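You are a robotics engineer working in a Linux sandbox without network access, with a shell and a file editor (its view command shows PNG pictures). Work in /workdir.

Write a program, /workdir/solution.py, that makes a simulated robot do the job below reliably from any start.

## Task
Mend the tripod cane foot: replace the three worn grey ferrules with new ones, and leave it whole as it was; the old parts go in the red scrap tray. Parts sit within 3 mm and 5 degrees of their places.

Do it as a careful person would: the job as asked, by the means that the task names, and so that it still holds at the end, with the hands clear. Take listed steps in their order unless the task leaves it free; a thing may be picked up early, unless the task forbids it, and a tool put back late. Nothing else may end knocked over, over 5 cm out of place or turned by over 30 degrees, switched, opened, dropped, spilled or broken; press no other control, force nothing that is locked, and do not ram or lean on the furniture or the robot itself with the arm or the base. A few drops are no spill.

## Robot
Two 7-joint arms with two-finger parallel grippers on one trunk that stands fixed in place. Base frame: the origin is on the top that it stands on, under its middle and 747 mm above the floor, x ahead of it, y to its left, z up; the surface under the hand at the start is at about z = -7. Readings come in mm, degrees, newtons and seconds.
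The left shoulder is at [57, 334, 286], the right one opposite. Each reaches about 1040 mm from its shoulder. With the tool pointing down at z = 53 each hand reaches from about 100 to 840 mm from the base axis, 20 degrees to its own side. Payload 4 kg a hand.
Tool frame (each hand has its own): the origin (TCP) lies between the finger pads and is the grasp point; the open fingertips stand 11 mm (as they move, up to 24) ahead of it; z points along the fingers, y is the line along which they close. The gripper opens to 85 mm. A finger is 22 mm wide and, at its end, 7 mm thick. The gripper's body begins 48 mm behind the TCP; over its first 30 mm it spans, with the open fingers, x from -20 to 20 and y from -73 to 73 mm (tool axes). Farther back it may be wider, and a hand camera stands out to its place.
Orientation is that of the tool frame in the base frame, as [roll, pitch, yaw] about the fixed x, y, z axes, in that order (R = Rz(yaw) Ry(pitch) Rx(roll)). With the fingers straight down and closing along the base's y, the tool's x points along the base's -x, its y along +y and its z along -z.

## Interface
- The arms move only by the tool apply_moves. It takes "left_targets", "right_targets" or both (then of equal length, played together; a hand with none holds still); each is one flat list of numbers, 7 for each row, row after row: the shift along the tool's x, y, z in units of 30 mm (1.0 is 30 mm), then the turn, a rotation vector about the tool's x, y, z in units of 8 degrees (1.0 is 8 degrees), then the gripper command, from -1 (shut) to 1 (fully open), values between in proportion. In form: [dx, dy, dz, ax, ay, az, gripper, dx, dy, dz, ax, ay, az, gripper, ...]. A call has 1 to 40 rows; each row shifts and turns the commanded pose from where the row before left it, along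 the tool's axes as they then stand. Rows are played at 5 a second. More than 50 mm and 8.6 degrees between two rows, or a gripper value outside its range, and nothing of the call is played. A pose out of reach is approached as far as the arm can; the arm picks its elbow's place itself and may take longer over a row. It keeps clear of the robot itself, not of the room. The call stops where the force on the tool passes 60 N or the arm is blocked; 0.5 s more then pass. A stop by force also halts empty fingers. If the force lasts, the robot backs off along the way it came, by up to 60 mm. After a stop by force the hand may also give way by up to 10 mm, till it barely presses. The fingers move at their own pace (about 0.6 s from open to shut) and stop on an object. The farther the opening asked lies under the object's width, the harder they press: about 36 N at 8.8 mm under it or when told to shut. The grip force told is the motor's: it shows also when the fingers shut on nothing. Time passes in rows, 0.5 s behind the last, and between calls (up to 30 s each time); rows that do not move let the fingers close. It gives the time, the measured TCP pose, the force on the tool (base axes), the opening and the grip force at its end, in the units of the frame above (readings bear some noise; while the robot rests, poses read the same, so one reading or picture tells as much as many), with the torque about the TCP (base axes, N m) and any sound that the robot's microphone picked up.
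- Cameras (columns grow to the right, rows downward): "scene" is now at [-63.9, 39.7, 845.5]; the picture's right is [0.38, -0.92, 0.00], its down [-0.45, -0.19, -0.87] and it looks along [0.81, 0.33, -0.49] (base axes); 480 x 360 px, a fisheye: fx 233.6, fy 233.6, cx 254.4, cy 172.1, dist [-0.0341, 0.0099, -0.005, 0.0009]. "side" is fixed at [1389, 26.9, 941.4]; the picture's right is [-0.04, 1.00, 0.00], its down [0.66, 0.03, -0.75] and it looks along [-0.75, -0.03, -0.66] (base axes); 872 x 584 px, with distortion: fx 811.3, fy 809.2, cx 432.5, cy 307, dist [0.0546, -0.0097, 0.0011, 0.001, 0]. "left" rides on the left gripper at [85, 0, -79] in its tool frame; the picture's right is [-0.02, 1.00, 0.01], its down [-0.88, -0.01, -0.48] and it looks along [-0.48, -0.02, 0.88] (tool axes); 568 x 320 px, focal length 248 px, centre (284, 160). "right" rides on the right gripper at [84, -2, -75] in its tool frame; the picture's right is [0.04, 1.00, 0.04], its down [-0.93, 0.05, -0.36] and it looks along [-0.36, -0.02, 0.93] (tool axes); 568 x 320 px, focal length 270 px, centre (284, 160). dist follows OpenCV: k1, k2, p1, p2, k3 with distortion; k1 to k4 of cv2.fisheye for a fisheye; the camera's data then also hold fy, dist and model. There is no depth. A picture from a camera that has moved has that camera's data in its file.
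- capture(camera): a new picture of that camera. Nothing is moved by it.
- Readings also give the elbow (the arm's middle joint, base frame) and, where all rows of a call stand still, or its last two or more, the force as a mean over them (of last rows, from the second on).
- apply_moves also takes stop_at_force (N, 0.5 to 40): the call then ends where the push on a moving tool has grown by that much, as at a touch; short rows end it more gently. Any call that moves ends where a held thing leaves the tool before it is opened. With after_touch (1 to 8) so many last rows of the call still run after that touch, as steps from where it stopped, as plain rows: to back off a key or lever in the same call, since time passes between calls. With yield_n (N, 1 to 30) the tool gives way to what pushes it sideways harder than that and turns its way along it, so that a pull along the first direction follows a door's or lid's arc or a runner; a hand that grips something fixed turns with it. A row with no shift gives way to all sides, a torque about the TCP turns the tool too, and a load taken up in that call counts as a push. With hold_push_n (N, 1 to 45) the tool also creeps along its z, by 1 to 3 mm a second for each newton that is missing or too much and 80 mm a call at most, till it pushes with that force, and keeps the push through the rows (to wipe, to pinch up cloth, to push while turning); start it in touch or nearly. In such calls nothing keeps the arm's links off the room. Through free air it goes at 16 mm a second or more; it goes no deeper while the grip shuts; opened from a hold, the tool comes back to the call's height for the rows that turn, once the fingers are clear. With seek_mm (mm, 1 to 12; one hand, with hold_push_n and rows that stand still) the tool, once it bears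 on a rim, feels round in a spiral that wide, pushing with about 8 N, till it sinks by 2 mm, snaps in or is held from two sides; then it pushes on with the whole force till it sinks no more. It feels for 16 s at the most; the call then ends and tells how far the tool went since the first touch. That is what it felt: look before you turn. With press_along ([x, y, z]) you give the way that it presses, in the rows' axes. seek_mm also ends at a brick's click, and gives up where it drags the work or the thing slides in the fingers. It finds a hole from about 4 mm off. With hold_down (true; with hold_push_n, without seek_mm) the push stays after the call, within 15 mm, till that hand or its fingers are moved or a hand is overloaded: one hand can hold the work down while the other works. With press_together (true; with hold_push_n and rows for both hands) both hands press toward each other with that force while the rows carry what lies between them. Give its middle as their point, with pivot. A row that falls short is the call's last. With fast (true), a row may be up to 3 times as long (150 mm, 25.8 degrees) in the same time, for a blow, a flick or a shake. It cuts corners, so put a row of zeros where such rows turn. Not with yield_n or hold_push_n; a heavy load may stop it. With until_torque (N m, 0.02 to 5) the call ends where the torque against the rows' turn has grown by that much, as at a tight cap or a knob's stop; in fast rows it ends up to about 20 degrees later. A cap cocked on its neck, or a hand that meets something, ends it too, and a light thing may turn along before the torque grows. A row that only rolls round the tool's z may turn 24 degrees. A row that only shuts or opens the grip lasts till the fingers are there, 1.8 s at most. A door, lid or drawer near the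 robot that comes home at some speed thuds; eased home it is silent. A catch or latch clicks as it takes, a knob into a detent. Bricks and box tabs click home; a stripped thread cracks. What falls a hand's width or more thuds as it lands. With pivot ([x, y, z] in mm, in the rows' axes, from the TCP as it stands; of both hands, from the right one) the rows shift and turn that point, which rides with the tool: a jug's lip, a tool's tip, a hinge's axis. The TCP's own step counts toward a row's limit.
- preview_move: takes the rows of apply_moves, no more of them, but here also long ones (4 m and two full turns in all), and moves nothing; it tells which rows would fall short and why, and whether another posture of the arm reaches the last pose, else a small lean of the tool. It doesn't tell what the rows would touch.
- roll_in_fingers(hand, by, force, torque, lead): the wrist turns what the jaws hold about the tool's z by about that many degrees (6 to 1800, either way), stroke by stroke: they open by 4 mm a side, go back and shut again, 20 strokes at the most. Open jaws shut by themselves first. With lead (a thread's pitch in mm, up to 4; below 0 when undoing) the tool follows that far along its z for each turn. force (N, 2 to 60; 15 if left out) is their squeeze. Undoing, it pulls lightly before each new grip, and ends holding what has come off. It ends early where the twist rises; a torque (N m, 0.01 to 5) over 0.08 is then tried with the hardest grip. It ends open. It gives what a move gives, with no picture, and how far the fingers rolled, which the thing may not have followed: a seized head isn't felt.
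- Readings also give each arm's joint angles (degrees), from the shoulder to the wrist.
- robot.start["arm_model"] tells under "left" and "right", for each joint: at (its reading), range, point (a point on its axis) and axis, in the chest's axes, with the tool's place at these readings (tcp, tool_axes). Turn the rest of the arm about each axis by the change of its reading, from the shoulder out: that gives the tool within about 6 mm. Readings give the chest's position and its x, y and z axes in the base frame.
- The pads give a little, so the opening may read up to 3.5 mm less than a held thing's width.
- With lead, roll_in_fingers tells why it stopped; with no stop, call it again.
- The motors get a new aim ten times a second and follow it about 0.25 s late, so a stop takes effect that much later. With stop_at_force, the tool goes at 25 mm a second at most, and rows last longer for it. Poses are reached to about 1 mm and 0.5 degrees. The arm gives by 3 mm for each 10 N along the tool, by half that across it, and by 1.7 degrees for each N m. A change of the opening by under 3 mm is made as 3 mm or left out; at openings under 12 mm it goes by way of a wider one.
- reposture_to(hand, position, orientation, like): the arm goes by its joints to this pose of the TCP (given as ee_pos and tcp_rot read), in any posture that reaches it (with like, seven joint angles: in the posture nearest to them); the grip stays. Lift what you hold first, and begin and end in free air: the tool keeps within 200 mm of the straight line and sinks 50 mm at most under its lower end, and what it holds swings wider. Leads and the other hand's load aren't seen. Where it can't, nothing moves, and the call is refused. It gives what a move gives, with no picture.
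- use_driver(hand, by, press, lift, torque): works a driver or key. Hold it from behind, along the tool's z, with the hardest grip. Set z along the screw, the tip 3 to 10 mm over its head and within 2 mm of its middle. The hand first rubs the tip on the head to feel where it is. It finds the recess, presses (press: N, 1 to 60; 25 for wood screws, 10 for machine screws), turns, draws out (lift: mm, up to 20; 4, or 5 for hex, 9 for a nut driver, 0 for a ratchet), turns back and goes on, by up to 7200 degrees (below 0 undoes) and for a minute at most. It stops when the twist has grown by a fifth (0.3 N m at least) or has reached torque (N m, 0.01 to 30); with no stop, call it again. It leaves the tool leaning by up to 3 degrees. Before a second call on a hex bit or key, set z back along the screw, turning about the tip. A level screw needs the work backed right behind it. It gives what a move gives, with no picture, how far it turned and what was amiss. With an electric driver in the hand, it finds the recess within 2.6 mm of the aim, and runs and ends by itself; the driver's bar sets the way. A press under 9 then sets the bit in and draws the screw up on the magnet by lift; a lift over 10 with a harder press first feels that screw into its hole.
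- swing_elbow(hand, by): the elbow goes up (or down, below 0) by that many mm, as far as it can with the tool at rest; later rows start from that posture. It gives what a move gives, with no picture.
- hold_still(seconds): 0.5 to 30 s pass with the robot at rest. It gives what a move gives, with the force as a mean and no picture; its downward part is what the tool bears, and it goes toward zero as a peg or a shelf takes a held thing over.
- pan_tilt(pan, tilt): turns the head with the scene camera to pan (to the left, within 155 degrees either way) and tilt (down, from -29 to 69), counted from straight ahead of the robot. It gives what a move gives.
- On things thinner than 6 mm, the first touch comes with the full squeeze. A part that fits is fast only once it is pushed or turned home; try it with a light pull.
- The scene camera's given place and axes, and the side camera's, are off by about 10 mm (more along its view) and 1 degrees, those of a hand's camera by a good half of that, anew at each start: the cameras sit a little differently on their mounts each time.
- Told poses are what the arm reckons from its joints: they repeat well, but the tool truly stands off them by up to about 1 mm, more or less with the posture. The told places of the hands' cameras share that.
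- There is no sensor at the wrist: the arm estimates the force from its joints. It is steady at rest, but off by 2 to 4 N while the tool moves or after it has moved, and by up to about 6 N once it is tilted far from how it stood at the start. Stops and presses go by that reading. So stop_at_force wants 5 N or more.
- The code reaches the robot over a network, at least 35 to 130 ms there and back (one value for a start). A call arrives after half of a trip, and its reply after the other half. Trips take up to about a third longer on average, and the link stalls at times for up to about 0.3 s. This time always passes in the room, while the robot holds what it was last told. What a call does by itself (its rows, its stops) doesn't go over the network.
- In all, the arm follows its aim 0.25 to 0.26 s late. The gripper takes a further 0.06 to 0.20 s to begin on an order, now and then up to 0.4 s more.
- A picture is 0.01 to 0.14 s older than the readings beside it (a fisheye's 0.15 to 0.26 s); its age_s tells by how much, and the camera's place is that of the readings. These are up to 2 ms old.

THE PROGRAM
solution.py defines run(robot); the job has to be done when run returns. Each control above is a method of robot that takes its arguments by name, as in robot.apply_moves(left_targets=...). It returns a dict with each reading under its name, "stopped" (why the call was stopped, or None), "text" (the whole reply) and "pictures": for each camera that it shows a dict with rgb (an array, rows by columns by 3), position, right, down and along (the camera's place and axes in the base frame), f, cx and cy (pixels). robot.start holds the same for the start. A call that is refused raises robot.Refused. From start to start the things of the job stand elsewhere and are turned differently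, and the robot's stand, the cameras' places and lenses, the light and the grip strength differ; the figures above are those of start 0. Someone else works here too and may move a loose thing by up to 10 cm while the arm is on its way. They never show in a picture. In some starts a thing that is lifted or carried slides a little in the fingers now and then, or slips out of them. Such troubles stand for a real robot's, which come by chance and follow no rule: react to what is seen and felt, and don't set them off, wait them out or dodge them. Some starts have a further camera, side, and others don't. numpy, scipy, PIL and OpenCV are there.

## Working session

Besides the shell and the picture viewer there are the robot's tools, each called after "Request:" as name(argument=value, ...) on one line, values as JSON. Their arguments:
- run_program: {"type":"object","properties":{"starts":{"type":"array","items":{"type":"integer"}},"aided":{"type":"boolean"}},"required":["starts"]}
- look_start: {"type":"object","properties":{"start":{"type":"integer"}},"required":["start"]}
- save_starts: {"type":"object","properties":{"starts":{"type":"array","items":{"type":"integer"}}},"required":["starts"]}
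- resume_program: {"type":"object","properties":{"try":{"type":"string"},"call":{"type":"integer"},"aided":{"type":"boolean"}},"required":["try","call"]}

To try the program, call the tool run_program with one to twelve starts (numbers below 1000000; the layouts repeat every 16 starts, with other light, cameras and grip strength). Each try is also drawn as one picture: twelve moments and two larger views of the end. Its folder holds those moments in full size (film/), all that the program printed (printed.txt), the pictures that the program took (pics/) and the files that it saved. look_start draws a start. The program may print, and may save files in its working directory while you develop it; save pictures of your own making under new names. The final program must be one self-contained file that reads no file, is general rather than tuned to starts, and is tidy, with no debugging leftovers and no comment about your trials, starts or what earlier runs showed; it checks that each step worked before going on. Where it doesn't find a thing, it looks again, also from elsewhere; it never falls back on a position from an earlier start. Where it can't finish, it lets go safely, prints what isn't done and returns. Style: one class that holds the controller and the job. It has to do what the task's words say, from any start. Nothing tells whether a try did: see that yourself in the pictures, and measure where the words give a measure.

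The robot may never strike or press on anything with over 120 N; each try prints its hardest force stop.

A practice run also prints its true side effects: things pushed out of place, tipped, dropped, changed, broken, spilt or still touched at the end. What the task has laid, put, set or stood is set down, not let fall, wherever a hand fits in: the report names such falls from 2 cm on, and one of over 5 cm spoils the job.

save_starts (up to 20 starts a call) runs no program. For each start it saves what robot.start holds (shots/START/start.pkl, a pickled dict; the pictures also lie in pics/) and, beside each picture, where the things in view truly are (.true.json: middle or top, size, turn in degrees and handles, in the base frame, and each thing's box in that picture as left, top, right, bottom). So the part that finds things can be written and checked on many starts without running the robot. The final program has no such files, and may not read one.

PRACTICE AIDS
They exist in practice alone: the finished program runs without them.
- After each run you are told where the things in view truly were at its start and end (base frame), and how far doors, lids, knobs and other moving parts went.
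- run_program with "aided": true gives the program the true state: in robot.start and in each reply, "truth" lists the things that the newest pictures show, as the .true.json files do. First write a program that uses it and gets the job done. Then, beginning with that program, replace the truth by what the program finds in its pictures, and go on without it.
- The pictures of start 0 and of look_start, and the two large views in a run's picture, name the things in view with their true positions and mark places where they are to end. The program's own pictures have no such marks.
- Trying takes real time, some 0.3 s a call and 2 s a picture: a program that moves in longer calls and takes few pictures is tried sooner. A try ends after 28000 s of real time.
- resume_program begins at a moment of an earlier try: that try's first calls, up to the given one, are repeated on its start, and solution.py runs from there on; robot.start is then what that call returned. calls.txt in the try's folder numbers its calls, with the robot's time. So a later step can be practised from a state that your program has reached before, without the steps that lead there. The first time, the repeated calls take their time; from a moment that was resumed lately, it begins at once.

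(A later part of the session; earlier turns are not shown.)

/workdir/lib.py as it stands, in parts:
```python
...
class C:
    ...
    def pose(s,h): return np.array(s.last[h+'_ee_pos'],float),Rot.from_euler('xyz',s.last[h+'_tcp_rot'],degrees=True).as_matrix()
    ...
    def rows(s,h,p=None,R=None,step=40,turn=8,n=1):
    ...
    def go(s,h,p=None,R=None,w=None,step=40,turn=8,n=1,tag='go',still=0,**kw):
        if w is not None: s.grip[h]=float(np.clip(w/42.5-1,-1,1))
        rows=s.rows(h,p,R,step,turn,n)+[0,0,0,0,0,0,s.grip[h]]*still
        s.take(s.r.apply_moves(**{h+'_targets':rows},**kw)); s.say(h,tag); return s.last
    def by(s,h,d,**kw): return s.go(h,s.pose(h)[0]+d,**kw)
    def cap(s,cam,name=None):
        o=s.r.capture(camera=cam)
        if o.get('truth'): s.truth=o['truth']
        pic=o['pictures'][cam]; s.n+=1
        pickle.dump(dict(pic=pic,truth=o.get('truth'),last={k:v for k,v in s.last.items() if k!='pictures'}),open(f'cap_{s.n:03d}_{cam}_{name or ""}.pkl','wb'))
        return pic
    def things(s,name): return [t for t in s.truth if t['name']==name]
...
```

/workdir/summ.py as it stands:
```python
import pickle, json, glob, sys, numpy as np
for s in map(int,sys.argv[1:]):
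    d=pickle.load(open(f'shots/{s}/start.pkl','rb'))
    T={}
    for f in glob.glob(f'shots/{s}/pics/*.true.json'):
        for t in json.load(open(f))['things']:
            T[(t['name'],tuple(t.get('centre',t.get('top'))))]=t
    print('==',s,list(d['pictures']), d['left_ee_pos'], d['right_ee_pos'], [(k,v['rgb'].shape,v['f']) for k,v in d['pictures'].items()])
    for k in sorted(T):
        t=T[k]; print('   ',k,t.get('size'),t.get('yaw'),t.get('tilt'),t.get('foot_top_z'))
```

```bash
cd /workdir; ls runs/002_start14 runs/002_start14/*/; grep -v "new black" runs/002_start14/printed.txt | cut -c1-260 | head -60; cat runs/002_start14/calls.txt | cut -c1-150 | head -12
```

```text
runs/002_start14:
calls.txt
cap_001_right_.pkl
cap_002_right_.pkl
cap_003_right_.pkl
cap_004_side_.pkl
cap_005_right_.pkl
cap_006_side_.pkl
cap_007_side_.pkl
cap_008_side_.pkl
cap_009_side_.pkl
cap_010_side_.pkl
cap_011_side_.pkl
cap_012_side_.pkl
film
film.png
pics
printed.txt
solution.py

runs/002_start14/film/:
00_0s.png
01_0s.png
02_5s.png
03_5s.png
04_5s.png
05_11s.png
06_11s.png
07_17s.png
08_17s.png
09_17s.png
10_18s.png
11_18s.png

runs/002_start14/pics/:
000_left.json
000_left.png
000_right.json
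000_right.png
000_scene.json
000_scene.png
000_side.json
000_side.png
002_right.json
002_right.png
004_right.json
004_right.png
006_right.json
006_right.png
007_side.json
007_side.png
010_right.json
010_right.png
011_side.json
011_side.png
013_side.json
013_side.png
015_side.json
015_side.png
018_side.json
018_side.png
020_side.json
020_side.png
022_side.json
022_side.png
027_side.json
027_side.png
     {'name': 'worn grey ferrule', 'centre': [586.0, -142.0, 92.0], 'yaw': 85.0, 'tilt': 0, 'foot_top_z': [74.0, 111.0]}
     {'name': 'worn grey ferrule', 'centre': [601.0, 22.0, 92.0], 'yaw': 85.0, 'tilt': 0, 'foot_top_z': [74.0, 111.0]}
     {'name': 'worn grey ferrule', 'centre': [452.0, -47.0, 92.0], 'yaw': 85.0, 'tilt': 0, 'foot_top_z': [74.0, 111.0]}
     {'name': 'tripod cane foot', 'centre': [523.0, -54.0, 53.0], 'yaw': 85.0, 'tilt': 0, 'foot_top_z': [6.0, 100.0]}
go right t 2.1 [586.1, -141.5, 212.3] [-180.0, 0.0, 179.8] F [-1.2, -1.0, 0.9] T [0.02, -0.09, 0.0] w 85.2 0.0 stop None ["right joints allow a turn about the tool's z of: [360.0, -50.0]"]
dict_keys(['stopped', 'text', 'clock', 'left_ee_pos', 'left_tcp_rot', 'left_contact_force', 'left_ft_torque', 'left_grip_width', 'left_gripper_force', 'left_joint angles', 'left_elbow', 'right_ee_pos', 'right_tcp_rot', 'right_contact_force', 'right_ft_torque',
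clock: 2.1
left_ee_pos: [438.5, 138.8, 319.9]
left_tcp_rot: [180.0, 0.0, 179.9]
left_contact_force: [0.1, 0.3, 0.0]
left_ft_torque: [0.0, 0.02, -0.02]
left_grip_width: 85.2
left_gripper_force: 0.2
left_joint angles: [-0.8, 20.2, -39.3, 84.2, 12.9, 80.1, 141.1]
left_elbow: [202.1, 339.0, 682.1]
right_ee_pos: [586.1, -141.5, 212.3]
right_tcp_rot: [-180.0, 0.0, 179.8]
right_contact_force: [-1.2, -1.0, 0.9]
right_ft_torque: [0.02, -0.09, 0.0]
right_grip_width: 85.2
right_gripper_force: 0.0
right_joint angles: [-2.6, 46.1, -47.2, 68.4, 32.6, 78.5, 138.3]
right_elbow: [359.0, -351.0, 581.0]
right joints allow a turn about the tool's z of: [360.0, -50.0]
chest position: [0.2, -0.1, 285.8]
chest axes: [[1.0, 0.0001, 0.0], [-0.0001, 1.0, 0.0], [0.0, 0.0, 1.0]]
head pan, tilt: [8.4, 67.3]
go right t 3.3 [586.2, -142.5, 146.5] [-180.0, -0.1, -179.7] F [0.4, 0.1, 2.2] T [-0.2, 0.02, 0.01] w 60.4 0.2 stop None ["right joints allow a turn about the tool's z of: [360.0, -50.0]"]
go right t 4.9 [585.9, -141.7, 100.1] [-179.9, -0.1, 179.8] F [0.6, -0.7, 1.9] T [0.03, 0.05, 0.06] w 60.0 0.0 stop None ["right joints allow a turn about the tool's z of: [360.0, -50.0]"]
go right t 6.9 [585.8, -141.8, 100.9] [-179.9, -0.1, 179.8] F [0.2, -0.7, 2.4] T [0.01, 0.01, 0.09] w 33.5 80.5 stop None ["right joints allow a turn about the tool's z of: [360.0, -50.0]"]
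     {'name': 'worn grey ferrule', 'centre': [586.0, -142.0, 92.0], 'yaw': 85.0, 'tilt': 0, 'foot_top_z': [74.0, 111.0]}
     {'name': 'worn grey ferrule', 'centre': [601.0, 22.0, 92.0], 'yaw': 85.0, 'tilt': 0, 'foot_top_z': [74.0, 111.0]}
     {'name': 'worn grey ferrule', 'centre': [452.0, -47.0, 92.0], 'yaw': 85.0, 'tilt': 0, 'foot_top_z': [74.0, 111.0]}
     {'name': 'tripod cane foot', 'centre': [523.0, -54.0, 53.0], 'yaw': 85.0, 'tilt': 0, 'foot_top_z': [6.0, 100.0]}
pull right t 8.4 [585.5, -141.5, 101.6] [-179.7, 0.0, 179.8] F [0.0, 0.4, -1.3] T [-0.18, 0.05, 0.11] w 33.5 81.4 stop None ["right joints allow a turn about the tool's z of: [360.0, -50.0]"]
     {'name': 'worn grey ferrule', 'centre': [586.0, -142.0, 93.0], 'yaw': 85.0, 'tilt': 0, 'foot_top_z': [74.0, 112.0]}
     {'name': 'worn grey ferrule', 'centre': [601.0, 22.0, 92.0], 'yaw': 85.0, 'tilt': 0, 'foot_top_z': [74.0, 111.0]}
     {'name': 'worn grey ferrule', 'centre': [452.0, -47.0, 92.0], 'yaw': 85.0, 'tilt': 0, 'foot_top_z': [74.0, 111.0]}
     {'name': 'tripod cane foot', 'centre': [523.0, -53.0, 53.0], 'yaw': 85.0, 'tilt': 0, 'foot_top_z': [5.0, 101.0]}
pull right t 9.8 [586.2, -141.6, 102.7] [-179.3, 0.1, 179.8] F [-1.1, 0.6, -4.1] T [-0.32, -0.17, 0.08] w 33.5 80.4 stop None ["right joints allow a turn about the tool's z of: [360.0, -50.0]"]
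     {'name': 'worn grey ferrule', 'centre': [586.0, -142.0, 94.0], 'yaw': 85.0, 'tilt': 1, 'foot_top_z': [75.0, 113.0]}
     {'name': 'worn grey ferrule', 'centre': [601.0, 22.0, 92.0], 'yaw': 85.0, 'tilt': 1, 'foot_top_z': [73.0, 111.0]}
     {'name': 'worn grey ferrule', 'centre': [452.0, -47.0, 92.0], 'yaw': 85.0, 'tilt': 1, 'foot_top_z': [73.0, 111.0]}
     {'name': 'tripod cane foot', 'centre': [523.0, -54.0, 53.0], 'yaw': 85.0, 'tilt': 1, 'foot_top_z': [5.0, 102.0]}
pull right t 11.2 [585.3, -141.4, 104.4] [-179.1, 0.5, 179.9] F [-1.4, 1.2, -6.8] T [-0.69, -0.24, 0.05] w 33.5 80.8 stop None ["right joints allow a turn about the tool's z of: [360.0, -50.0]"]
     {'name': 'worn grey ferrule', 'centre': [586.0, -141.0, 96.0], 'yaw': 85.0, 'tilt': 1, 'foot_top_z': [77.0, 115.0]}
     {'name': 'worn grey ferrule', 'centre': [601.0, 22.0, 94.0], 'yaw': 85.0, 'tilt': 1, 'foot_top_z': [75.0, 113.0]}
     {'name': 'worn grey ferrule', 'centre': [452.0, -47.0, 93.0], 'yaw': 85.0, 'tilt': 1, 'foot_top_z': [74.0, 112.0]}
     {'name': 'tripod cane foot', 'centre': [523.0, -54.0, 54.0], 'yaw': 85.0, 'tilt': 1, 'foot_top_z': [5.0, 104.0]}
pull right t 12.6 [586.0, -141.0, 105.8] [-179.1, 0.3, 180.0] F [-1.1, 1.2, -9.7] T [-0.62, -0.13, 0.1] w 33.5 81.6 stop None ["right joints allow a turn about the tool's z of: [360.0, -50.0]"]
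     {'name': 'worn grey ferrule', 'centre': [586.0, -141.0, 97.0], 'yaw': 85.0, 'tilt': 1, 'foot_top_z': [78.0, 116.0]}
     {'name': 'worn grey ferrule', 'centre': [600.0, 22.0, 95.0], 'yaw': 85.0, 'tilt': 1, 'foot_top_z': [76.0, 114.0]}
     {'name': 'worn grey ferrule', 'centre': [452.0, -47.0, 94.0], 'yaw': 85.0, 'tilt': 1, 'foot_top_z': [75.0, 113.0]}
     {'name': 'tripod cane foot', 'centre': [523.0, -54.0, 55.0], 'yaw': 85.0, 'tilt': 1, 'foot_top_z': [6.0, 105.0]}
pull right t 13.9 [586.1, -141.2, 108.6] [-179.2, 0.4, 179.9] F [-2.4, 1.1, -9.3] T [-0.62, -0.33, 0.26] w 33.5 80.8 stop None ["right joints allow a turn about the tool's z of: [360.0, -50.0]"]
     {'name': 'worn grey ferrule', 'centre': [586.0, -141.0, 100.0], 'yaw': 85.0, 'tilt': 1, 'foot_top_z': [81.0, 119.0]}
     {'name': 'worn grey ferrule', 'centre': [600.0, 22.0, 97.0], 'yaw': 85.0, 'tilt': 1, 'foot_top_z': [78.0, 116.0]}
     {'name': 'worn grey ferrule', 'centre': [452.0, -47.0, 97.0], 'yaw': 85.0, 'tilt': 1, 'foot_top_z': [78.0, 116.0]}
     {'name': 'tripod cane foot', 'centre': [523.0, -54.0, 58.0], 'yaw': 85.0, 'tilt': 1, 'foot_top_z': [8.0, 108.0]}
go right t 15.5 [587.0, -142.4, 101.3] [-180.0, 0.0, 179.7] F [1.6, -0.9, 1.4] T [-0.15, 0.15, 0.15] w 33.5 81.1 stop None ["right joints allow a turn about the tool's z of: [360.0, -50.0]"]
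1 2.1 s apply_moves
2 2.3 s capture
3 3.3 s apply_moves
4 3.4 s capture
5 4.9 s apply_moves
6 5.0 s capture
7 5.1 s capture
8 6.9 s apply_moves
9 7.0 s capture
10 7.2 s capture
11 8.4 s apply_moves
12 8.6 s capture
```

View /workdir/runs/002_start14/film.png

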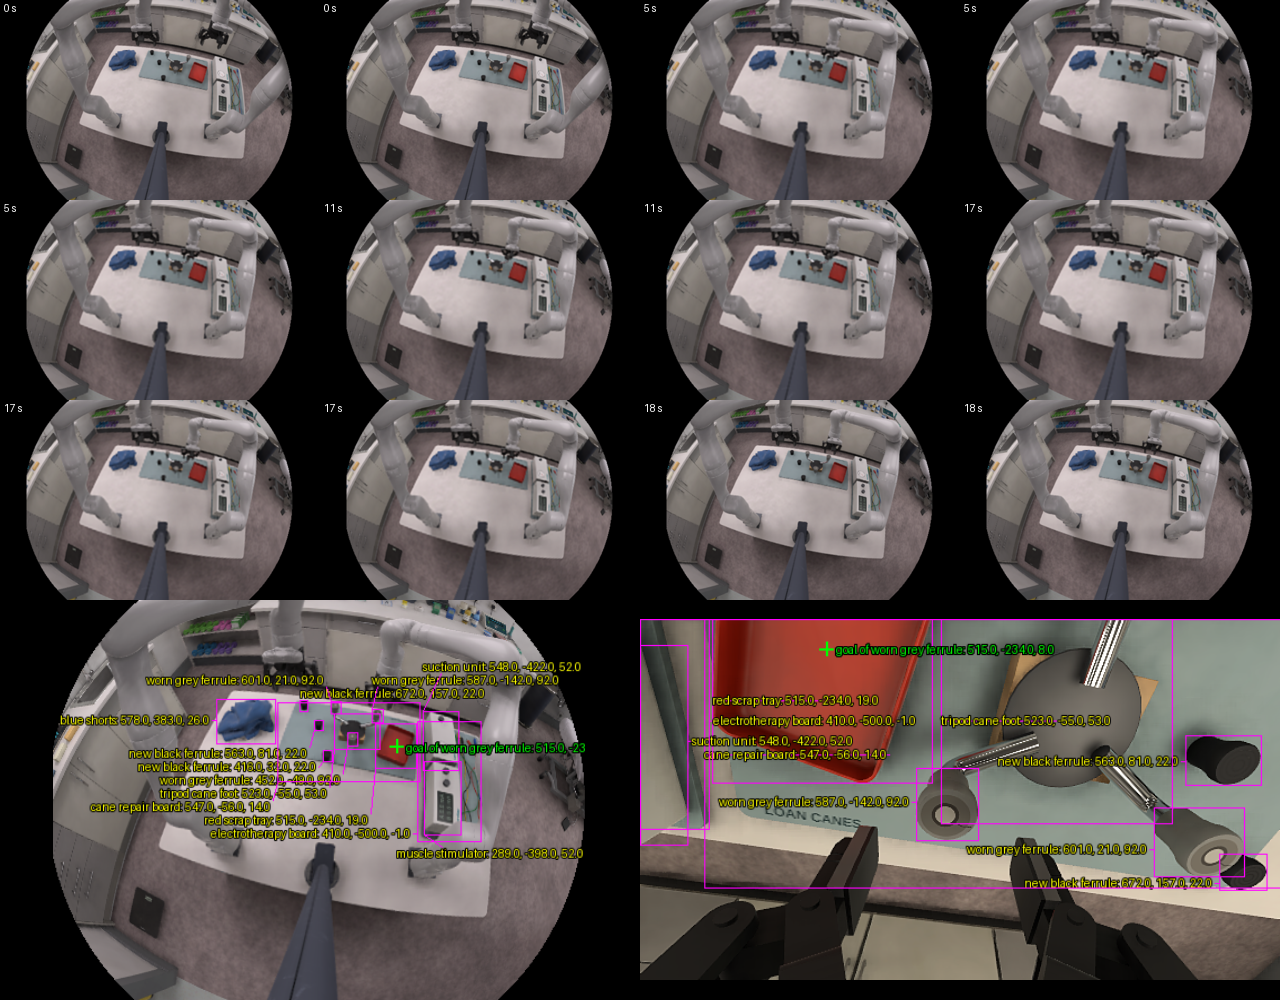

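```bash
cd /workdir; cat > e2.py <<'E'
def run(robot):
    c=C(robot); h='left'
    sd=robot.start['pictures']['side']
    z=np.array(sd['down']); x=np.array(sd['along']); y=np.cross(z,x)
    R=Rot.from_matrix(np.stack([x,y,z],1)).as_matrix()
    c.go('right',[400,-350,350])
    p=np.array(sd['position'])+720*x+90*z
    c.go(h,p,R); c.cap('side','w85')
    c.go(h,w=55); c.cap('side','w55')
    c.go(h,w=34); c.cap('side','w34')
    c.go(h,w=0); c.cap('side','w0')
    R2=R@Rot.from_euler('z',-90,degrees=True).as_matrix()
    c.go(h,p,R2); c.cap('side','s0')
    R2=R@Rot.from_euler('z',-179,degrees=True).as_matrix()
    c.go(h,p,R2); c.cap('side','b0')
    o=robot.preview_move(left_targets=[0,0,20,0,0,0,-1]); print(o)
    o=robot.preview_move(left_targets=[0,0,-1,0,0,0,-1, 0,0,0,0,0,-30,-1]); print(o['text'])
    o=robot.preview_move(left_targets=[0,0,-1,0,0,0,-1]); print(o['text'])
    o=robot.preview_move(right_targets=c.rows('right',p)); print(o['text'])
    o=robot.capture(camera='left'); print({k:v for k,v in o.items() if k not in('pictures','truth')})
E
cat lib.py e2.py > solution.py
```

```text
(no output)
```

Request:
run_program(starts=[0], aided=true)

```text
start 0: the program ran to its end; ended at 11 s after 18 calls; force stops 0; side effects: none; picture: runs/003_start0/film.png
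truly, at the start (base frame, mm): new black ferrule middle [698.0, 190.0, 21.0], turned -128.0 degrees; new black ferrule middle [708.0, 73.0, 21.0], turned 115.0 degrees; new black ferrule middle [504.0, 135.0, 21.0], turned 67.0 degrees; worn grey ferrule middle [617.0, -87.0, 91.0], turned 92.0 degrees; worn grey ferrule middle [612.0, 77.0, 91.0], turned 92.0 degrees; worn grey ferrule middle [473.0, -9.0, 91.0], turned 92.0 degrees; scrap top [607.0, -198.0, 7.0], turned -97.0 degrees; tripod cane foot middle [543.0, -7.0, 52.0], turned 92.0 degrees; red scrap tray middle [607.0, -198.0, 18.0], turned -97.0 degrees; muscle stimulator middle [353.0, -378.0, 51.0], turned 2.0 degrees; cane repair board middle [568.0, -6.0, 13.0], turned 92.0 degrees; suction unit middle [613.0, -370.0, 51.0], turned 2.0 degrees; blue shorts middle [546.0, 433.0, 25.0], its own corners (two of the hem, then the upper outer ends) [[597.0, 426.0, -6.0], [587.0, 545.0, -6.0], [478.0, 555.0, -2.0], [457.0, 405.0, -4.0]], the middle of its top edge [525.0, 511.0, -6.0], 19% lying open
truly, at the end (base frame, mm): new black ferrule middle [698.0, 190.0, 21.0], turned -128.0 degrees; new black ferrule middle [708.0, 73.0, 21.0], turned 115.0 degrees; new black ferrule middle [504.0, 135.0, 21.0], turned 67.0 degrees; worn grey ferrule middle [617.0, -87.0, 91.0], turned 92.0 degrees; worn grey ferrule middle [612.0, 77.0, 91.0], turned 92.0 degrees; worn grey ferrule middle [473.0, -9.0, 91.0], turned 92.0 degrees; scrap top [607.0, -198.0, 7.0], turned -97.0 degrees; muscle stimulator middle [353.0, -378.0, 51.0], turned 2.0 degrees; suction unit middle [613.0, -370.0, 51.0], turned 2.0 degrees; green plug middle [284.0, -459.0, 10.0], turned 24.0 degrees; electrotherapy board middle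 [486.0, -464.0, -2.0], turned 2.0 degrees; yellow lead middle [487.0, -503.0, 5.0]; black lead middle [478.0, -519.0, 8.0]; green lead middle [479.0, -522.0, 9.0]; yellow plug middle [258.0, -500.0, 10.0], turned 90.0 degrees; red lead middle [488.0, -544.0, 5.0]
ack ferrule', 'centre': [708.0, 73.0, 21.0], 'size': [34.0, 34.0, 37.0], 'yaw': 115.0, 'tilt': 0, 'foot_top_z': [3.0, 40.0]}, {'name': 'new black ferrule', 'centre': [504.0, 135.0, 21.0], 'size': [34.0, 34.0, 37.0], 'yaw': 67.0, 'tilt': 0, 'foot_top_z': [3.0, 40.0]}, {'name': 'worn grey ferrule', 'centre': [617.0, -87.0, 91.0], 'size': [34.0, 34.0, 37.0], 'yaw': 92.0, 'tilt': 0, 'foot_top_z': [73.0, 110.0]}, {'name': 'worn grey ferrule', 'centre': [612.0, 77.0, 91.0], 'size': [34.0, 34.0, 37.0], 'yaw': 92.0, 'tilt': 0, 'foot_top_z': [73.0, 110.0]}, {'name': 'worn grey ferrule', 'centre': [473.0, -9.0, 91.0], 'size': [34.0, 34.0, 37.0], 'yaw': 92.0, 'tilt': 0, 'foot_top_z': [73.0, 110.0]}, {'name': 'scrap', 'top': [607.0, -198.0, 7.0], 'size': [114.0, 164.0], 'yaw': -97.0}, {'name': 'muscle stimulator', 'centre': [353.0, -378.0, 51.0], 'size': [240.0, 110.0, 97.0], 'yaw': 2.0, 'tilt': 0, 'foot_top_z': [3.0, 100.0]}, {'name': 'suction unit', 'centre': [613.0, -370.0, 51.0], 'size': [240.0, 110.0, 97.0], 'yaw': 2.0, 'tilt': 0, 'foot_top_z': [3.0, 100.0]}, {'name': 'green plug', 'centre': [284.0, -459.0, 10.0], 'size': [14.0, 14.0, 48.0], 'yaw': 24.0, 'tilt': 88, 'foot_top_z': [1.0, 19.0]}, {'name': 'electrotherapy board', 'centre': [486.0, -464.0, -2.0], 'size': [540.0, 300.0, 10.0], 'yaw': 2.0, 'tilt': 0, 'foot_top_z': [-7.0, 3.0]}, {'name': 'yellow lead', 'centre': [487.0, -503.0, 5.0], 'corners': [[280.0, -500.0, 10.0], [693.0, -488.0, 10.0], [693.0, -488.0, 10.0], [280.0, -500.0, 10.0]], 'top_z': 10.0}, {'name':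 'black lead', 'centre': [478.0, -519.0, 8.0], 'corners': [[668.0, -517.0, 10.0], [668.0, -517.0, 10.0], [280.0, -529.0, 10.0], [280.0, -529.0, 10.0]], 'top_z': 10.0}, {'name': 'green lead', 'centre': [479.0, -522.0, 9.0], 'corners': [[337.0, -524.0, 10.0], [665.0, -473.0, 9.0], [669.0, -469.0, 10.0], [297.0, -477.0, 11.0]], 'top_z': 11.0}, {'name': 'yellow plug', 'centre': [258.0, -500.0, 10.0], 'size': [14.0, 14.0, 48.0], 'yaw': 90.0, 'tilt': 90, 'foot_top_z': [2.0, 17.0]}, {'name': 'red lead', 'centre': [488.0, -544.0, 5.0], 'corners': [[281.0, -560.0, 10.0], [695.0, -548.0, 10.0], [695.0, -548.0, 10.0], [281.0, -560.0, 10.0]], 'top_z': 10.0}], 'pictures': {}}
every row is in reach
every row is in reach
right hand would fall short: row 9, 10, 11, 12, 13, 14, 15, 16 (row 9: joint 6 at its end (1 is at the shoulder); short by 39.0 mm and 0.0 degrees; no clear posture reaches the last pose from here)
{'stopped': None, 'text': 'taken', 'taken': ''}
```

Request:
save_starts(starts=[16,17,32,33,105,121,1009,5005,77777,999999])

```text
shots/16: start.pkl, pics/000_scene.true.json, pics/000_right.true.json, pics/000_left.true.json, pics/000_side.true.json
shots/17: start.pkl, pics/000_scene.true.json, pics/000_right.true.json, pics/000_left.true.json, pics/000_side.true.json
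shots/32: start.pkl, pics/000_scene.true.json, pics/000_right.true.json, pics/000_left.true.json, pics/000_side.true.json
shots/33: start.pkl, pics/000_scene.true.json, pics/000_right.true.json, pics/000_left.true.json, pics/000_side.true.json
shots/105: start.pkl, pics/000_scene.true.json, pics/000_right.true.json, pics/000_left.true.json, pics/000_side.true.json
shots/121: start.pkl, pics/000_scene.true.json, pics/000_right.true.json, pics/000_left.true.json, pics/000_side.true.json
shots/1009: start.pkl, pics/000_scene.true.json, pics/000_right.true.json, pics/000_left.true.json, pics/000_side.true.json
shots/5005: start.pkl, pics/000_scene.true.json, pics/000_right.true.json, pics/000_left.true.json, pics/000_side.true.json
shots/77777: start.pkl, pics/000_scene.true.json, pics/000_right.true.json, pics/000_left.true.json, pics/000_side.true.json
shots/999999: start.pkl, pics/000_scene.true.json, pics/000_right.true.json, pics/000_left.true.json, pics/000_side.true.json
```

```bash
cd /workdir; python3 summ.py 16 17 32 33 105 121 1009 5005 77777 999999 | grep -E "==|new black|tray|tripod" | cut -c1-110; cut -c1-330 runs/003_start0/printed.txt
cat > grid.py <<'E'
import pickle,glob,cv2,numpy as np
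from scipy.spatial.transform import Rotation as Rot
out=[]
for f in sorted(glob.glob('runs/003_start0/cap*side*.pkl')):
    d=pickle.load(open(f,'rb')); pic=d['pic']; p=np.array(d['last']['left_ee_pos'])
    S=3
    u,v=np.meshgrid(np.arange(-130,130,1/S),np.arange(-300,40,1/S))
    P=p+u[...,None]*pic['right']+v[...,None]*pic['down']-pic['position']
    x=P@pic['right']/(P@pic['along']); y=P@pic['down']/(P@pic['along']); r2=x*x+y*y; k=1+pic['dist'][0]*r2
    im=cv2.remap(pic['rgb'][...,::-1].copy(),(x*k*pic['f']+pic['cx']).astype('f4'),(y*k*pic['fy']+pic['cy']).astype('f4'),cv2.INTER_CUBIC)
    im=(255*(im/255.)**0.6).astype('u1')
    for a in range(-120,130,20):
        cv2.line(im,((a+130)*S,0),((a+130)*S,im.shape[0]),(0,255,255) if a==0 else (0,160,0),1); cv2.putText(im,str(a),((a+130)*S,im.shape[0]-5),0,.5,(0,0,255),1)
    for a in range(-300,40,20):
        cv2.line(im,(0,(a+300)*S),(im.shape[1],(a+300)*S),(0,255,255) if a==0 else (0,160,0),1); cv2.putText(im,str(a),(0,(a+300)*S),0,.5,(0,0,255),1)
    out.append(im)
cv2.imwrite('m0.png',np.hstack([out[1],out[3],out[4]]))
E
python3 grid.py
```

```text
== 16 ['scene', 'right', 'left', 'side'] [420.3, 186.2, 330.8] [358.5, -111.4, 373.0] [('scene', (360, 480, 3)
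    ('new black ferrule', (504.0, 135.0, 21.0)) [34.0, 34.0, 37.0] 67.0 0 [3.0, 40.0]
    ('new black ferrule', (698.0, 190.0, 21.0)) [34.0, 34.0, 37.0] -128.0 0 [3.0, 40.0]
    ('new black ferrule', (708.0, 73.0, 21.0)) [34.0, 34.0, 37.0] 115.0 0 [3.0, 40.0]
    ('red scrap tray', (607.0, -198.0, 18.0)) [120.0, 170.0, 30.0] -97.0 0 [3.0, 33.0]
    ('tripod cane foot', (543.0, -7.0, 52.0)) [187.0, 163.0, 94.0] 92.0 0 [5.0, 99.0]
== 17 ['scene', 'right', 'left', 'side'] [360.9, 106.4, 366.1] [506.0, -199.6, 286.7] [('scene', (360, 480, 3)
    ('new black ferrule', (412.0, 219.0, 25.0)) [34.0, 34.0, 37.0] -22.0 0 [7.0, 44.0]
    ('new black ferrule', (564.0, 72.0, 25.0)) [34.0, 34.0, 37.0] -4.0 0 [7.0, 44.0]
    ('new black ferrule', (590.0, -79.0, 25.0)) [34.0, 34.0, 37.0] -125.0 0 [7.0, 44.0]
    ('red scrap tray', (476.0, -228.0, 22.0)) [120.0, 170.0, 30.0] -73.0 0 [7.0, 37.0]
    ('tripod cane foot', (433.0, -28.0, 56.0)) [187.0, 163.0, 94.0] 102.0 0 [9.0, 103.0]
== 32 ['scene', 'right', 'left', 'side'] [423.3, 179.0, 290.9] [412.0, -203.0, 380.9] [('scene', (360, 480, 3)
    ('new black ferrule', (504.0, 135.0, 21.0)) [34.0, 34.0, 37.0] 67.0 0 [3.0, 40.0]
    ('new black ferrule', (698.0, 190.0, 21.0)) [34.0, 34.0, 37.0] -128.0 0 [3.0, 40.0]
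    ('new black ferrule', (708.0, 73.0, 21.0)) [34.0, 34.0, 37.0] 115.0 0 [3.0, 40.0]
    ('red scrap tray', (607.0, -198.0, 18.0)) [120.0, 170.0, 30.0] -97.0 0 [3.0, 33.0]
    ('tripod cane foot', (543.0, -7.0, 52.0)) [187.0, 163.0, 94.0] 92.0 0 [5.0, 99.0]
== 33 ['scene', 'right', 'left', 'side'] [488.9, 236.5, 311.9] [429.2, -167.1, 312.5] [('scene', (360, 480, 3)
    ('new black ferrule', (412.0, 219.0, 25.0)) [34.0, 34.0, 37.0] -22.0 0 [7.0, 44.0]
    ('new black ferrule', (564.0, 72.0, 25.0)) [34.0, 34.0, 37.0] -4.0 0 [7.0, 44.0]
    ('new black ferrule', (590.0, -79.0, 25.0)) [34.0, 34.0, 37.0] -125.0 0 [7.0, 44.0]
    ('red scrap tray', (476.0, -228.0, 22.0)) [120.0, 170.0, 30.0] -73.0 0 [7.0, 37.0]
    ('tripod cane foot', (433.0, -28.0, 56.0)) [187.0, 163.0, 94.0] 102.0 0 [9.0, 103.0]
== 105 ['scene', 'right', 'left', 'side'] [434.9, 149.3, 297.6] [481.1, -252.4, 297.7] [('scene', (360, 480, 3
    ('new black ferrule', (507.0, 217.0, 22.0)) [34.0, 34.0, 37.0] 45.0 0 [4.0, 41.0]
    ('new black ferrule', (733.0, -44.0, 12.0)) [34.0, 34.0, 37.0] -135.0 0 [-6.0, 31.0]
    ('new black ferrule', (746.0, 70.0, 12.0)) [34.0, 34.0, 37.0] -83.0 0 [-6.0, 31.0]
    ('red scrap tray', (553.0, -227.0, 19.0)) [120.0, 170.0, 30.0] 74.0 0 [4.0, 34.0]
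    ('tripod cane foot', (543.0, -39.0, 53.0)) [187.0, 163.0, 94.0] 86.0 0 [6.0, 100.0]
== 121 ['scene', 'right', 'left', 'side'] [413.8, 201.1, 373.1] [403.5, -220.3, 362.5] [('scene', (360, 480, 3
    ('new black ferrule', (507.0, 217.0, 22.0)) [34.0, 34.0, 37.0] 45.0 0 [4.0, 41.0]
    ('new black ferrule', (733.0, -44.0, 12.0)) [34.0, 34.0, 37.0] -135.0 0 [-6.0, 31.0]
    ('new black ferrule', (746.0, 70.0, 12.0)) [34.0, 34.0, 37.0] -83.0 0 [-6.0, 31.0]
    ('red scrap tray', (553.0, -227.0, 19.0)) [120.0, 170.0, 30.0] 74.0 0 [4.0, 34.0]
    ('tripod cane foot', (543.0, -39.0, 53.0)) [187.0, 163.0, 94.0] 86.0 0 [6.0, 100.0]
== 1009 ['scene', 'right', 'left', 'side'] [416.5, 195.7, 356.4] [483.6, -248.2, 337.8] [('scene', (360, 480, 
    ('new black ferrule', (412.0, 219.0, 25.0)) [34.0, 34.0, 37.0] -22.0 0 [7.0, 44.0]
    ('new black ferrule', (564.0, 72.0, 25.0)) [34.0, 34.0, 37.0] -4.0 0 [7.0, 44.0]
    ('new black ferrule', (590.0, -79.0, 25.0)) [34.0, 34.0, 37.0] -125.0 0 [7.0, 44.0]
    ('red scrap tray', (476.0, -228.0, 22.0)) [120.0, 170.0, 30.0] -73.0 0 [7.0, 37.0]
    ('tripod cane foot', (433.0, -28.0, 56.0)) [187.0, 163.0, 94.0] 102.0 0 [9.0, 103.0]
== 5005 ['scene', 'right', 'left', 'side'] [428.0, 169.8, 321.7] [433.9, -152.4, 349.4] [('scene', (360, 480, 
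    ('new black ferrule', (343.0, 171.0, 23.0)) [34.0, 34.0, 37.0] 108.0 0 [4.0, 41.0]
    ('new black ferrule', (595.0, 44.0, 23.0)) [34.0, 34.0, 37.0] -70.0 0 [4.0, 41.0]
    ('new black ferrule', (616.0, -100.0, 23.0)) [34.0, 34.0, 37.0] 174.0 0 [4.0, 41.0]
    ('red scrap tray', (488.0, -196.0, 19.0)) [120.0, 170.0, 30.0] -85.0 0 [4.0, 34.0]
    ('tripod cane foot', (466.0, -8.0, 53.0)) [187.0, 163.0, 94.0] 98.0 0 [6.0, 100.0]
== 77777 ['scene', 'right', 'left', 'side'] [357.7, 116.5, 373.1] [425.4, -174.3, 336.6] [('scene', (360, 480,
    ('new black ferrule', (412.0, 219.0, 25.0)) [34.0, 34.0, 37.0] -22.0 0 [7.0, 44.0]
    ('new black ferrule', (564.0, 72.0, 25.0)) [34.0, 34.0, 37.0] -4.0 0 [7.0, 44.0]
    ('new black ferrule', (590.0, -79.0, 25.0)) [34.0, 34.0, 37.0] -125.0 0 [7.0, 44.0]
    ('red scrap tray', (476.0, -228.0, 22.0)) [120.0, 170.0, 30.0] -73.0 0 [7.0, 37.0]
    ('tripod cane foot', (433.0, -28.0, 56.0)) [187.0, 163.0, 94.0] 102.0 0 [9.0, 103.0]
== 999999 ['scene', 'right', 'left', 'side'] [428.7, 165.8, 316.5] [491.3, -231.6, 308.9] [('scene', (360, 480
    ('new black ferrule', (415.0, 205.0, 20.0)) [34.0, 34.0, 37.0] -48.0 0 [1.0, 38.0]
    ('new black ferrule', (544.0, 250.0, 20.0)) [34.0, 34.0, 37.0] 101.0 0 [1.0, 38.0]
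    ('new black ferrule', (601.0, -47.0, 20.0)) [34.0, 34.0, 37.0] -123.0 0 [1.0, 38.0]
    ('red scrap tray', (472.0, -205.0, 16.0)) [120.0, 170.0, 30.0] -71.0 0 [1.0, 31.0]
    ('tripod cane foot', (436.0, -20.0, 50.0)) [187.0, 163.0, 94.0] 99.0 0 [3.0, 97.0]
go right t 2.1 [399.9, -350.5, 350.0] [179.9, 0.0, -180.0] F [0.7, 1.6, 1.0] T [-0.14, 0.08, 0.01] w 85.2 0.1 stop None ["right joints allow a turn about the tool's z of: [350.0, 0.0]"]
go left t 5.3 [800.3, 51.7, 389.4] [-179.9, 32.8, -178.5] F [0.4, -1.6, -0.1] T [0.16, 0.22, 0.14] w 85.2 0.0 stop None ['left hand out of reach, approached as far as the arm can: row 12 (row 12: joint 4 at its end (1 is at the shoulder); short by 40.0 mm and 3.0 degrees)', "left joints allow a turn about the tool's z of: [20.0,
go left t 6.4 [800.3, 51.6, 389.6] [-179.8, 32.8, -178.5] F [0.3, -1.6, -0.1] T [0.16, 0.22, 0.13] w 55.2 0.1 stop None ["left joints allow a turn about the tool's z of: [20.0, -330.0]"]
go left t 7.4 [800.3, 51.6, 389.5] [-179.8, 32.8, -178.5] F [0.4, -1.6, -0.1] T [0.15, 0.22, 0.14] w 34.4 0.0 stop None ["left joints allow a turn about the tool's z of: [20.0, -330.0]"]
go left t 8.6 [800.3, 51.6, 389.5] [-179.8, 32.8, -178.5] F [0.5, -1.6, 0.0] T [0.16, 0.25, 0.14] w 0.0 25.6 stop None ["left joints allow a turn about the tool's z of: [20.0, -330.0]"]
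go left t 9.6 [807.8, 48.7, 389.8] [-174.4, 33.6, -169.5] F [0.2, -0.4, 0.5] T [0.01, 0.22, 0.05] w 0.0 26.7 stop None ['left hand out of reach, approached as far as the arm can: row 2 (row 2: joint 4 at its end (1 is at the shoulder); short by 12.0 mm and 8.0 degrees)', "left joints allow a turn about the tool's z of: [30.0, -3
go left t 10.6 [813.2, 46.7, 389.0] [-165.8, 31.9, -155.4] F [-0.8, -0.1, 0.3] T [0.03, 0.08, 0.11] w 0.0 26.4 stop None ['left hand out of reach, approached as far as the arm can: row 2 (row 2: joint 4 at its end (1 is at the shoulder); short by 4.0 mm and 4.0 degrees)', "left joints allow a turn about the tool's z of: [40.0, -
{'stopped': None, 'text': 'left hand would fall short: row 1 (row 1: joint 4 at its end (1 is at the shoulder); short by 550.0 mm and 0.0 degrees; no clear posture reaches the last pose from here)', 'left hand would fall short': 'row 1 (row 1: joint 4 at its end (1 is at the shoulder); short by 550.0 mm and 0.0 degrees; no clear
every row is in reach
every row is in reach
right hand would fall short: row 9, 10, 11, 12, 13, 14, 15, 16 (row 9: joint 6 at its end (1 is at the shoulder); short by 39.0 mm and 0.0 degrees; no clear posture reaches the last pose from here)
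{'stopped': None, 'text': 'taken', 'taken': ''}
```

View /workdir/m0.png

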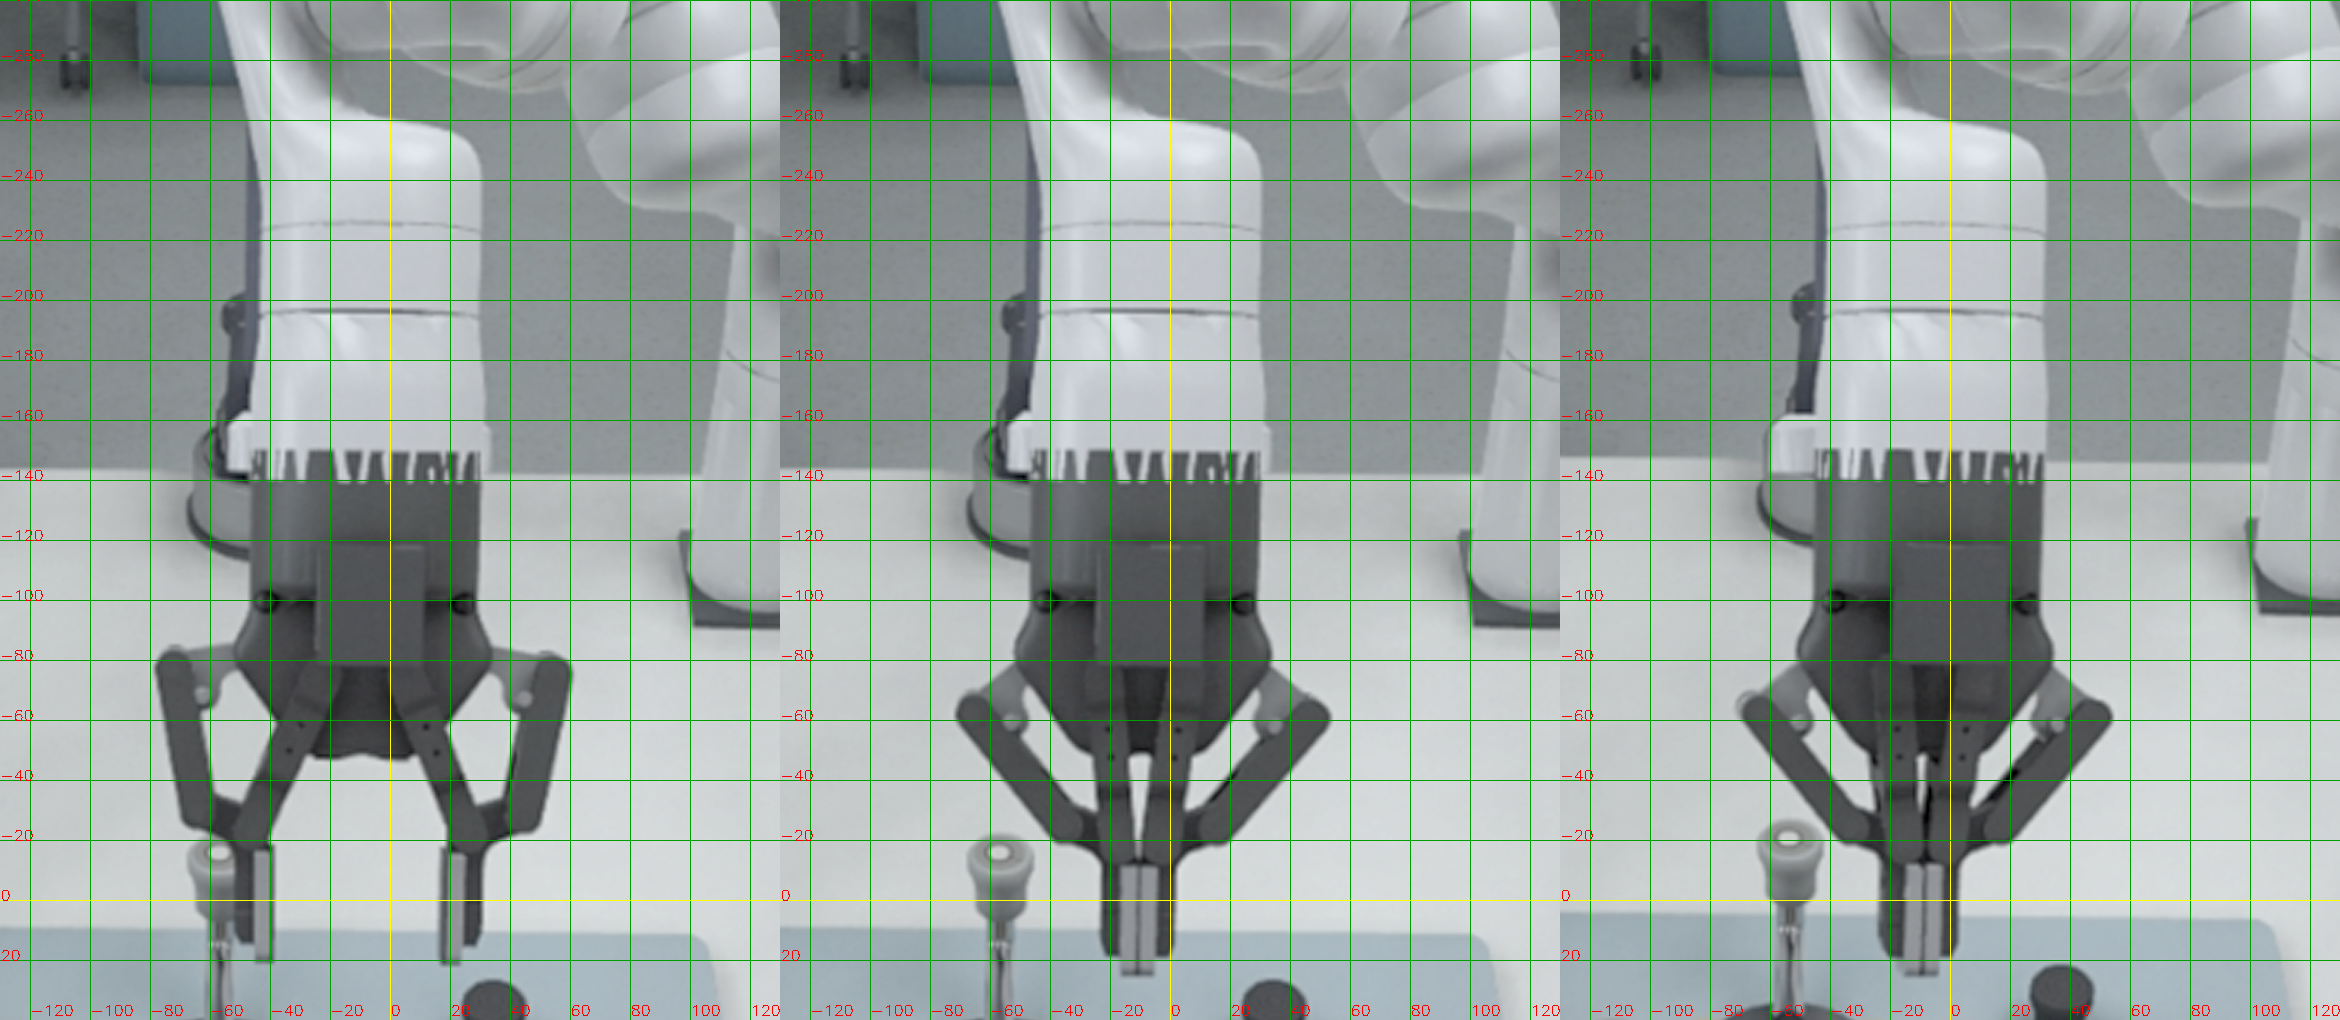

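```bash
cd /workdir; cat >> lib.py <<'E'
SH={'left':np.array([57,334,286.]),'right':np.array([57,-334,286.])}
D0=np.diag([1.,-1,-1])
def orient(az,lean=0,roll=0): return Rot.from_euler('ZYX',[az,-lean,roll],degrees=True).as_matrix()@D0
def swtw(h,p,R):
    ax=np.cross([0,0,-1],R[:,2]); n=np.linalg.norm(ax)
    sw=ax/max(n,1e-9)*np.arctan2(n,-R[2,2])
    x=Rot.from_rotvec(-sw).apply(R[:,0]); w=p-310*R[:,2]-SH[h]
    psi=np.degrees(np.arctan2(w[1],w[0]))+(-12 if h=='left' else 12)
    return sw,psi+(np.degrees(np.arctan2(x[1],x[0]))-psi+180)%360-180
def rows(s,h,p=None,R=None,step=40,turn=8,n=1):
    p0,R0=s.pose(h)
    p=p0 if p is None else np.array(p,float); R=R0 if R is None else R
    s0,t0=swtw(h,p0,R0); s1,t1=swtw(h,p,R)
    n=int(max(n,np.ceil(np.linalg.norm(p-p0)/step),np.ceil(np.hypot(t1-t0,np.degrees(np.linalg.norm(s1-s0)))/turn)))
    out=[]; Ri=R0
    for i in range(1,n+1):
        Rn=Rot.from_rotvec(s0+(s1-s0)*i/n).as_matrix()@orient(t0+(t1-t0)*i/n)
        out+=list(Ri.T@(p-p0)/n/30)+list(Rot.from_matrix(Ri.T@Rn).as_rotvec(degrees=True)/8)+[s.grip[h]]; Ri=Rn
    return [float(x) for x in out]
C.rows=rows
def show(s,k=('ferrule','tripod')):
    print('     ',[(t['name'][:4],t['centre'],t['tilt']) for t in s.truth if any(a in t['name'] for a in k)])
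C.show=show
def say(s,h,tag=''):
    o=s.last
    extra=[l for l in o['text'].split('\n') if not l.startswith(('left_','right_','clock','chest','head')) and 'joints allow' not in l]
    print(tag,h,'t',o['clock'],o[h+'_ee_pos'],o[h+'_tcp_rot'],'F',o[h+'_contact_force'],'T',o[h+'_ft_torque'],'w',o[h+'_grip_width'],o[h+'_gripper_force'],o['stopped'] or '',extra or '')
C.say=say
E
cat > e3.py <<'E'
def run(robot):
    c=C(robot); c.show()
    W=sorted([np.array(t['centre']) for t in c.things('worn grey ferrule')],key=lambda p:p[1])
    tray=np.array(c.things('scrap')[0]['top'])
    hub=np.mean(W,0); p=W[0]; az=np.degrees(np.arctan2(*(p-hub)[1::-1]))
    c.go('right',p+[0,0,110],orient(az,0),w=56); print(c.last['right_joint angles'])
    c.go('left',[450,200,300],orient(-30),w=0)
    Rh=orient(az+180,-20); tip=np.array([hub[0],hub[1],38.])
    c.go('left',tip-24*Rh[:,2]+[0,0,100],Rh); print(c.last['left_joint angles'])
    c.go('left',tip-24*Rh[:,2]+[0,0,10],Rh,step=20)
    c.by('left',[0,0,-20],step=2,stop_at_force=6,tag='touch')
    c.go('left',still=10,hold_push_n=40,hold_down=True,press_along=[float(v) for v in Rh.T@[0,0,-1]],tag='hold')
    print([k for k in c.last])
    c.cap('side'); c.show(); c.cap('left')
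    h='right'
    c.go(h,p+[0,0,16],orient(az),step=15); c.go(h,w=0); c.cap('side'); c.cap(h); c.show()
    for i in range(14):
        c.by(h,[0,0,3],still=2,tag='pull'); c.say('left','    ')
    c.cap('side'); c.show(); c.cap(h)
    c.by(h,[0,0,20]); c.cap(h)
    c.by('left',[0,0,120],step=20); c.cap('left'); c.go('left',[450,250,250],orient(-30))
    c.go(h,[tray[0],tray[1],150],orient(-18))
    c.go(h,tray+[0,0,45],step=20); c.cap(h)
    c.by(h,[0,0,-20],step=2,stop_at_force=5,tag='touch'); c.cap('side'); c.show()
    c.go(h,w=50); c.by(h,[0,0,120],step=20); c.cap('side'); c.show(); c.cap(h)
E
cat lib.py e3.py > solution.py
```

```text
(no output)
```

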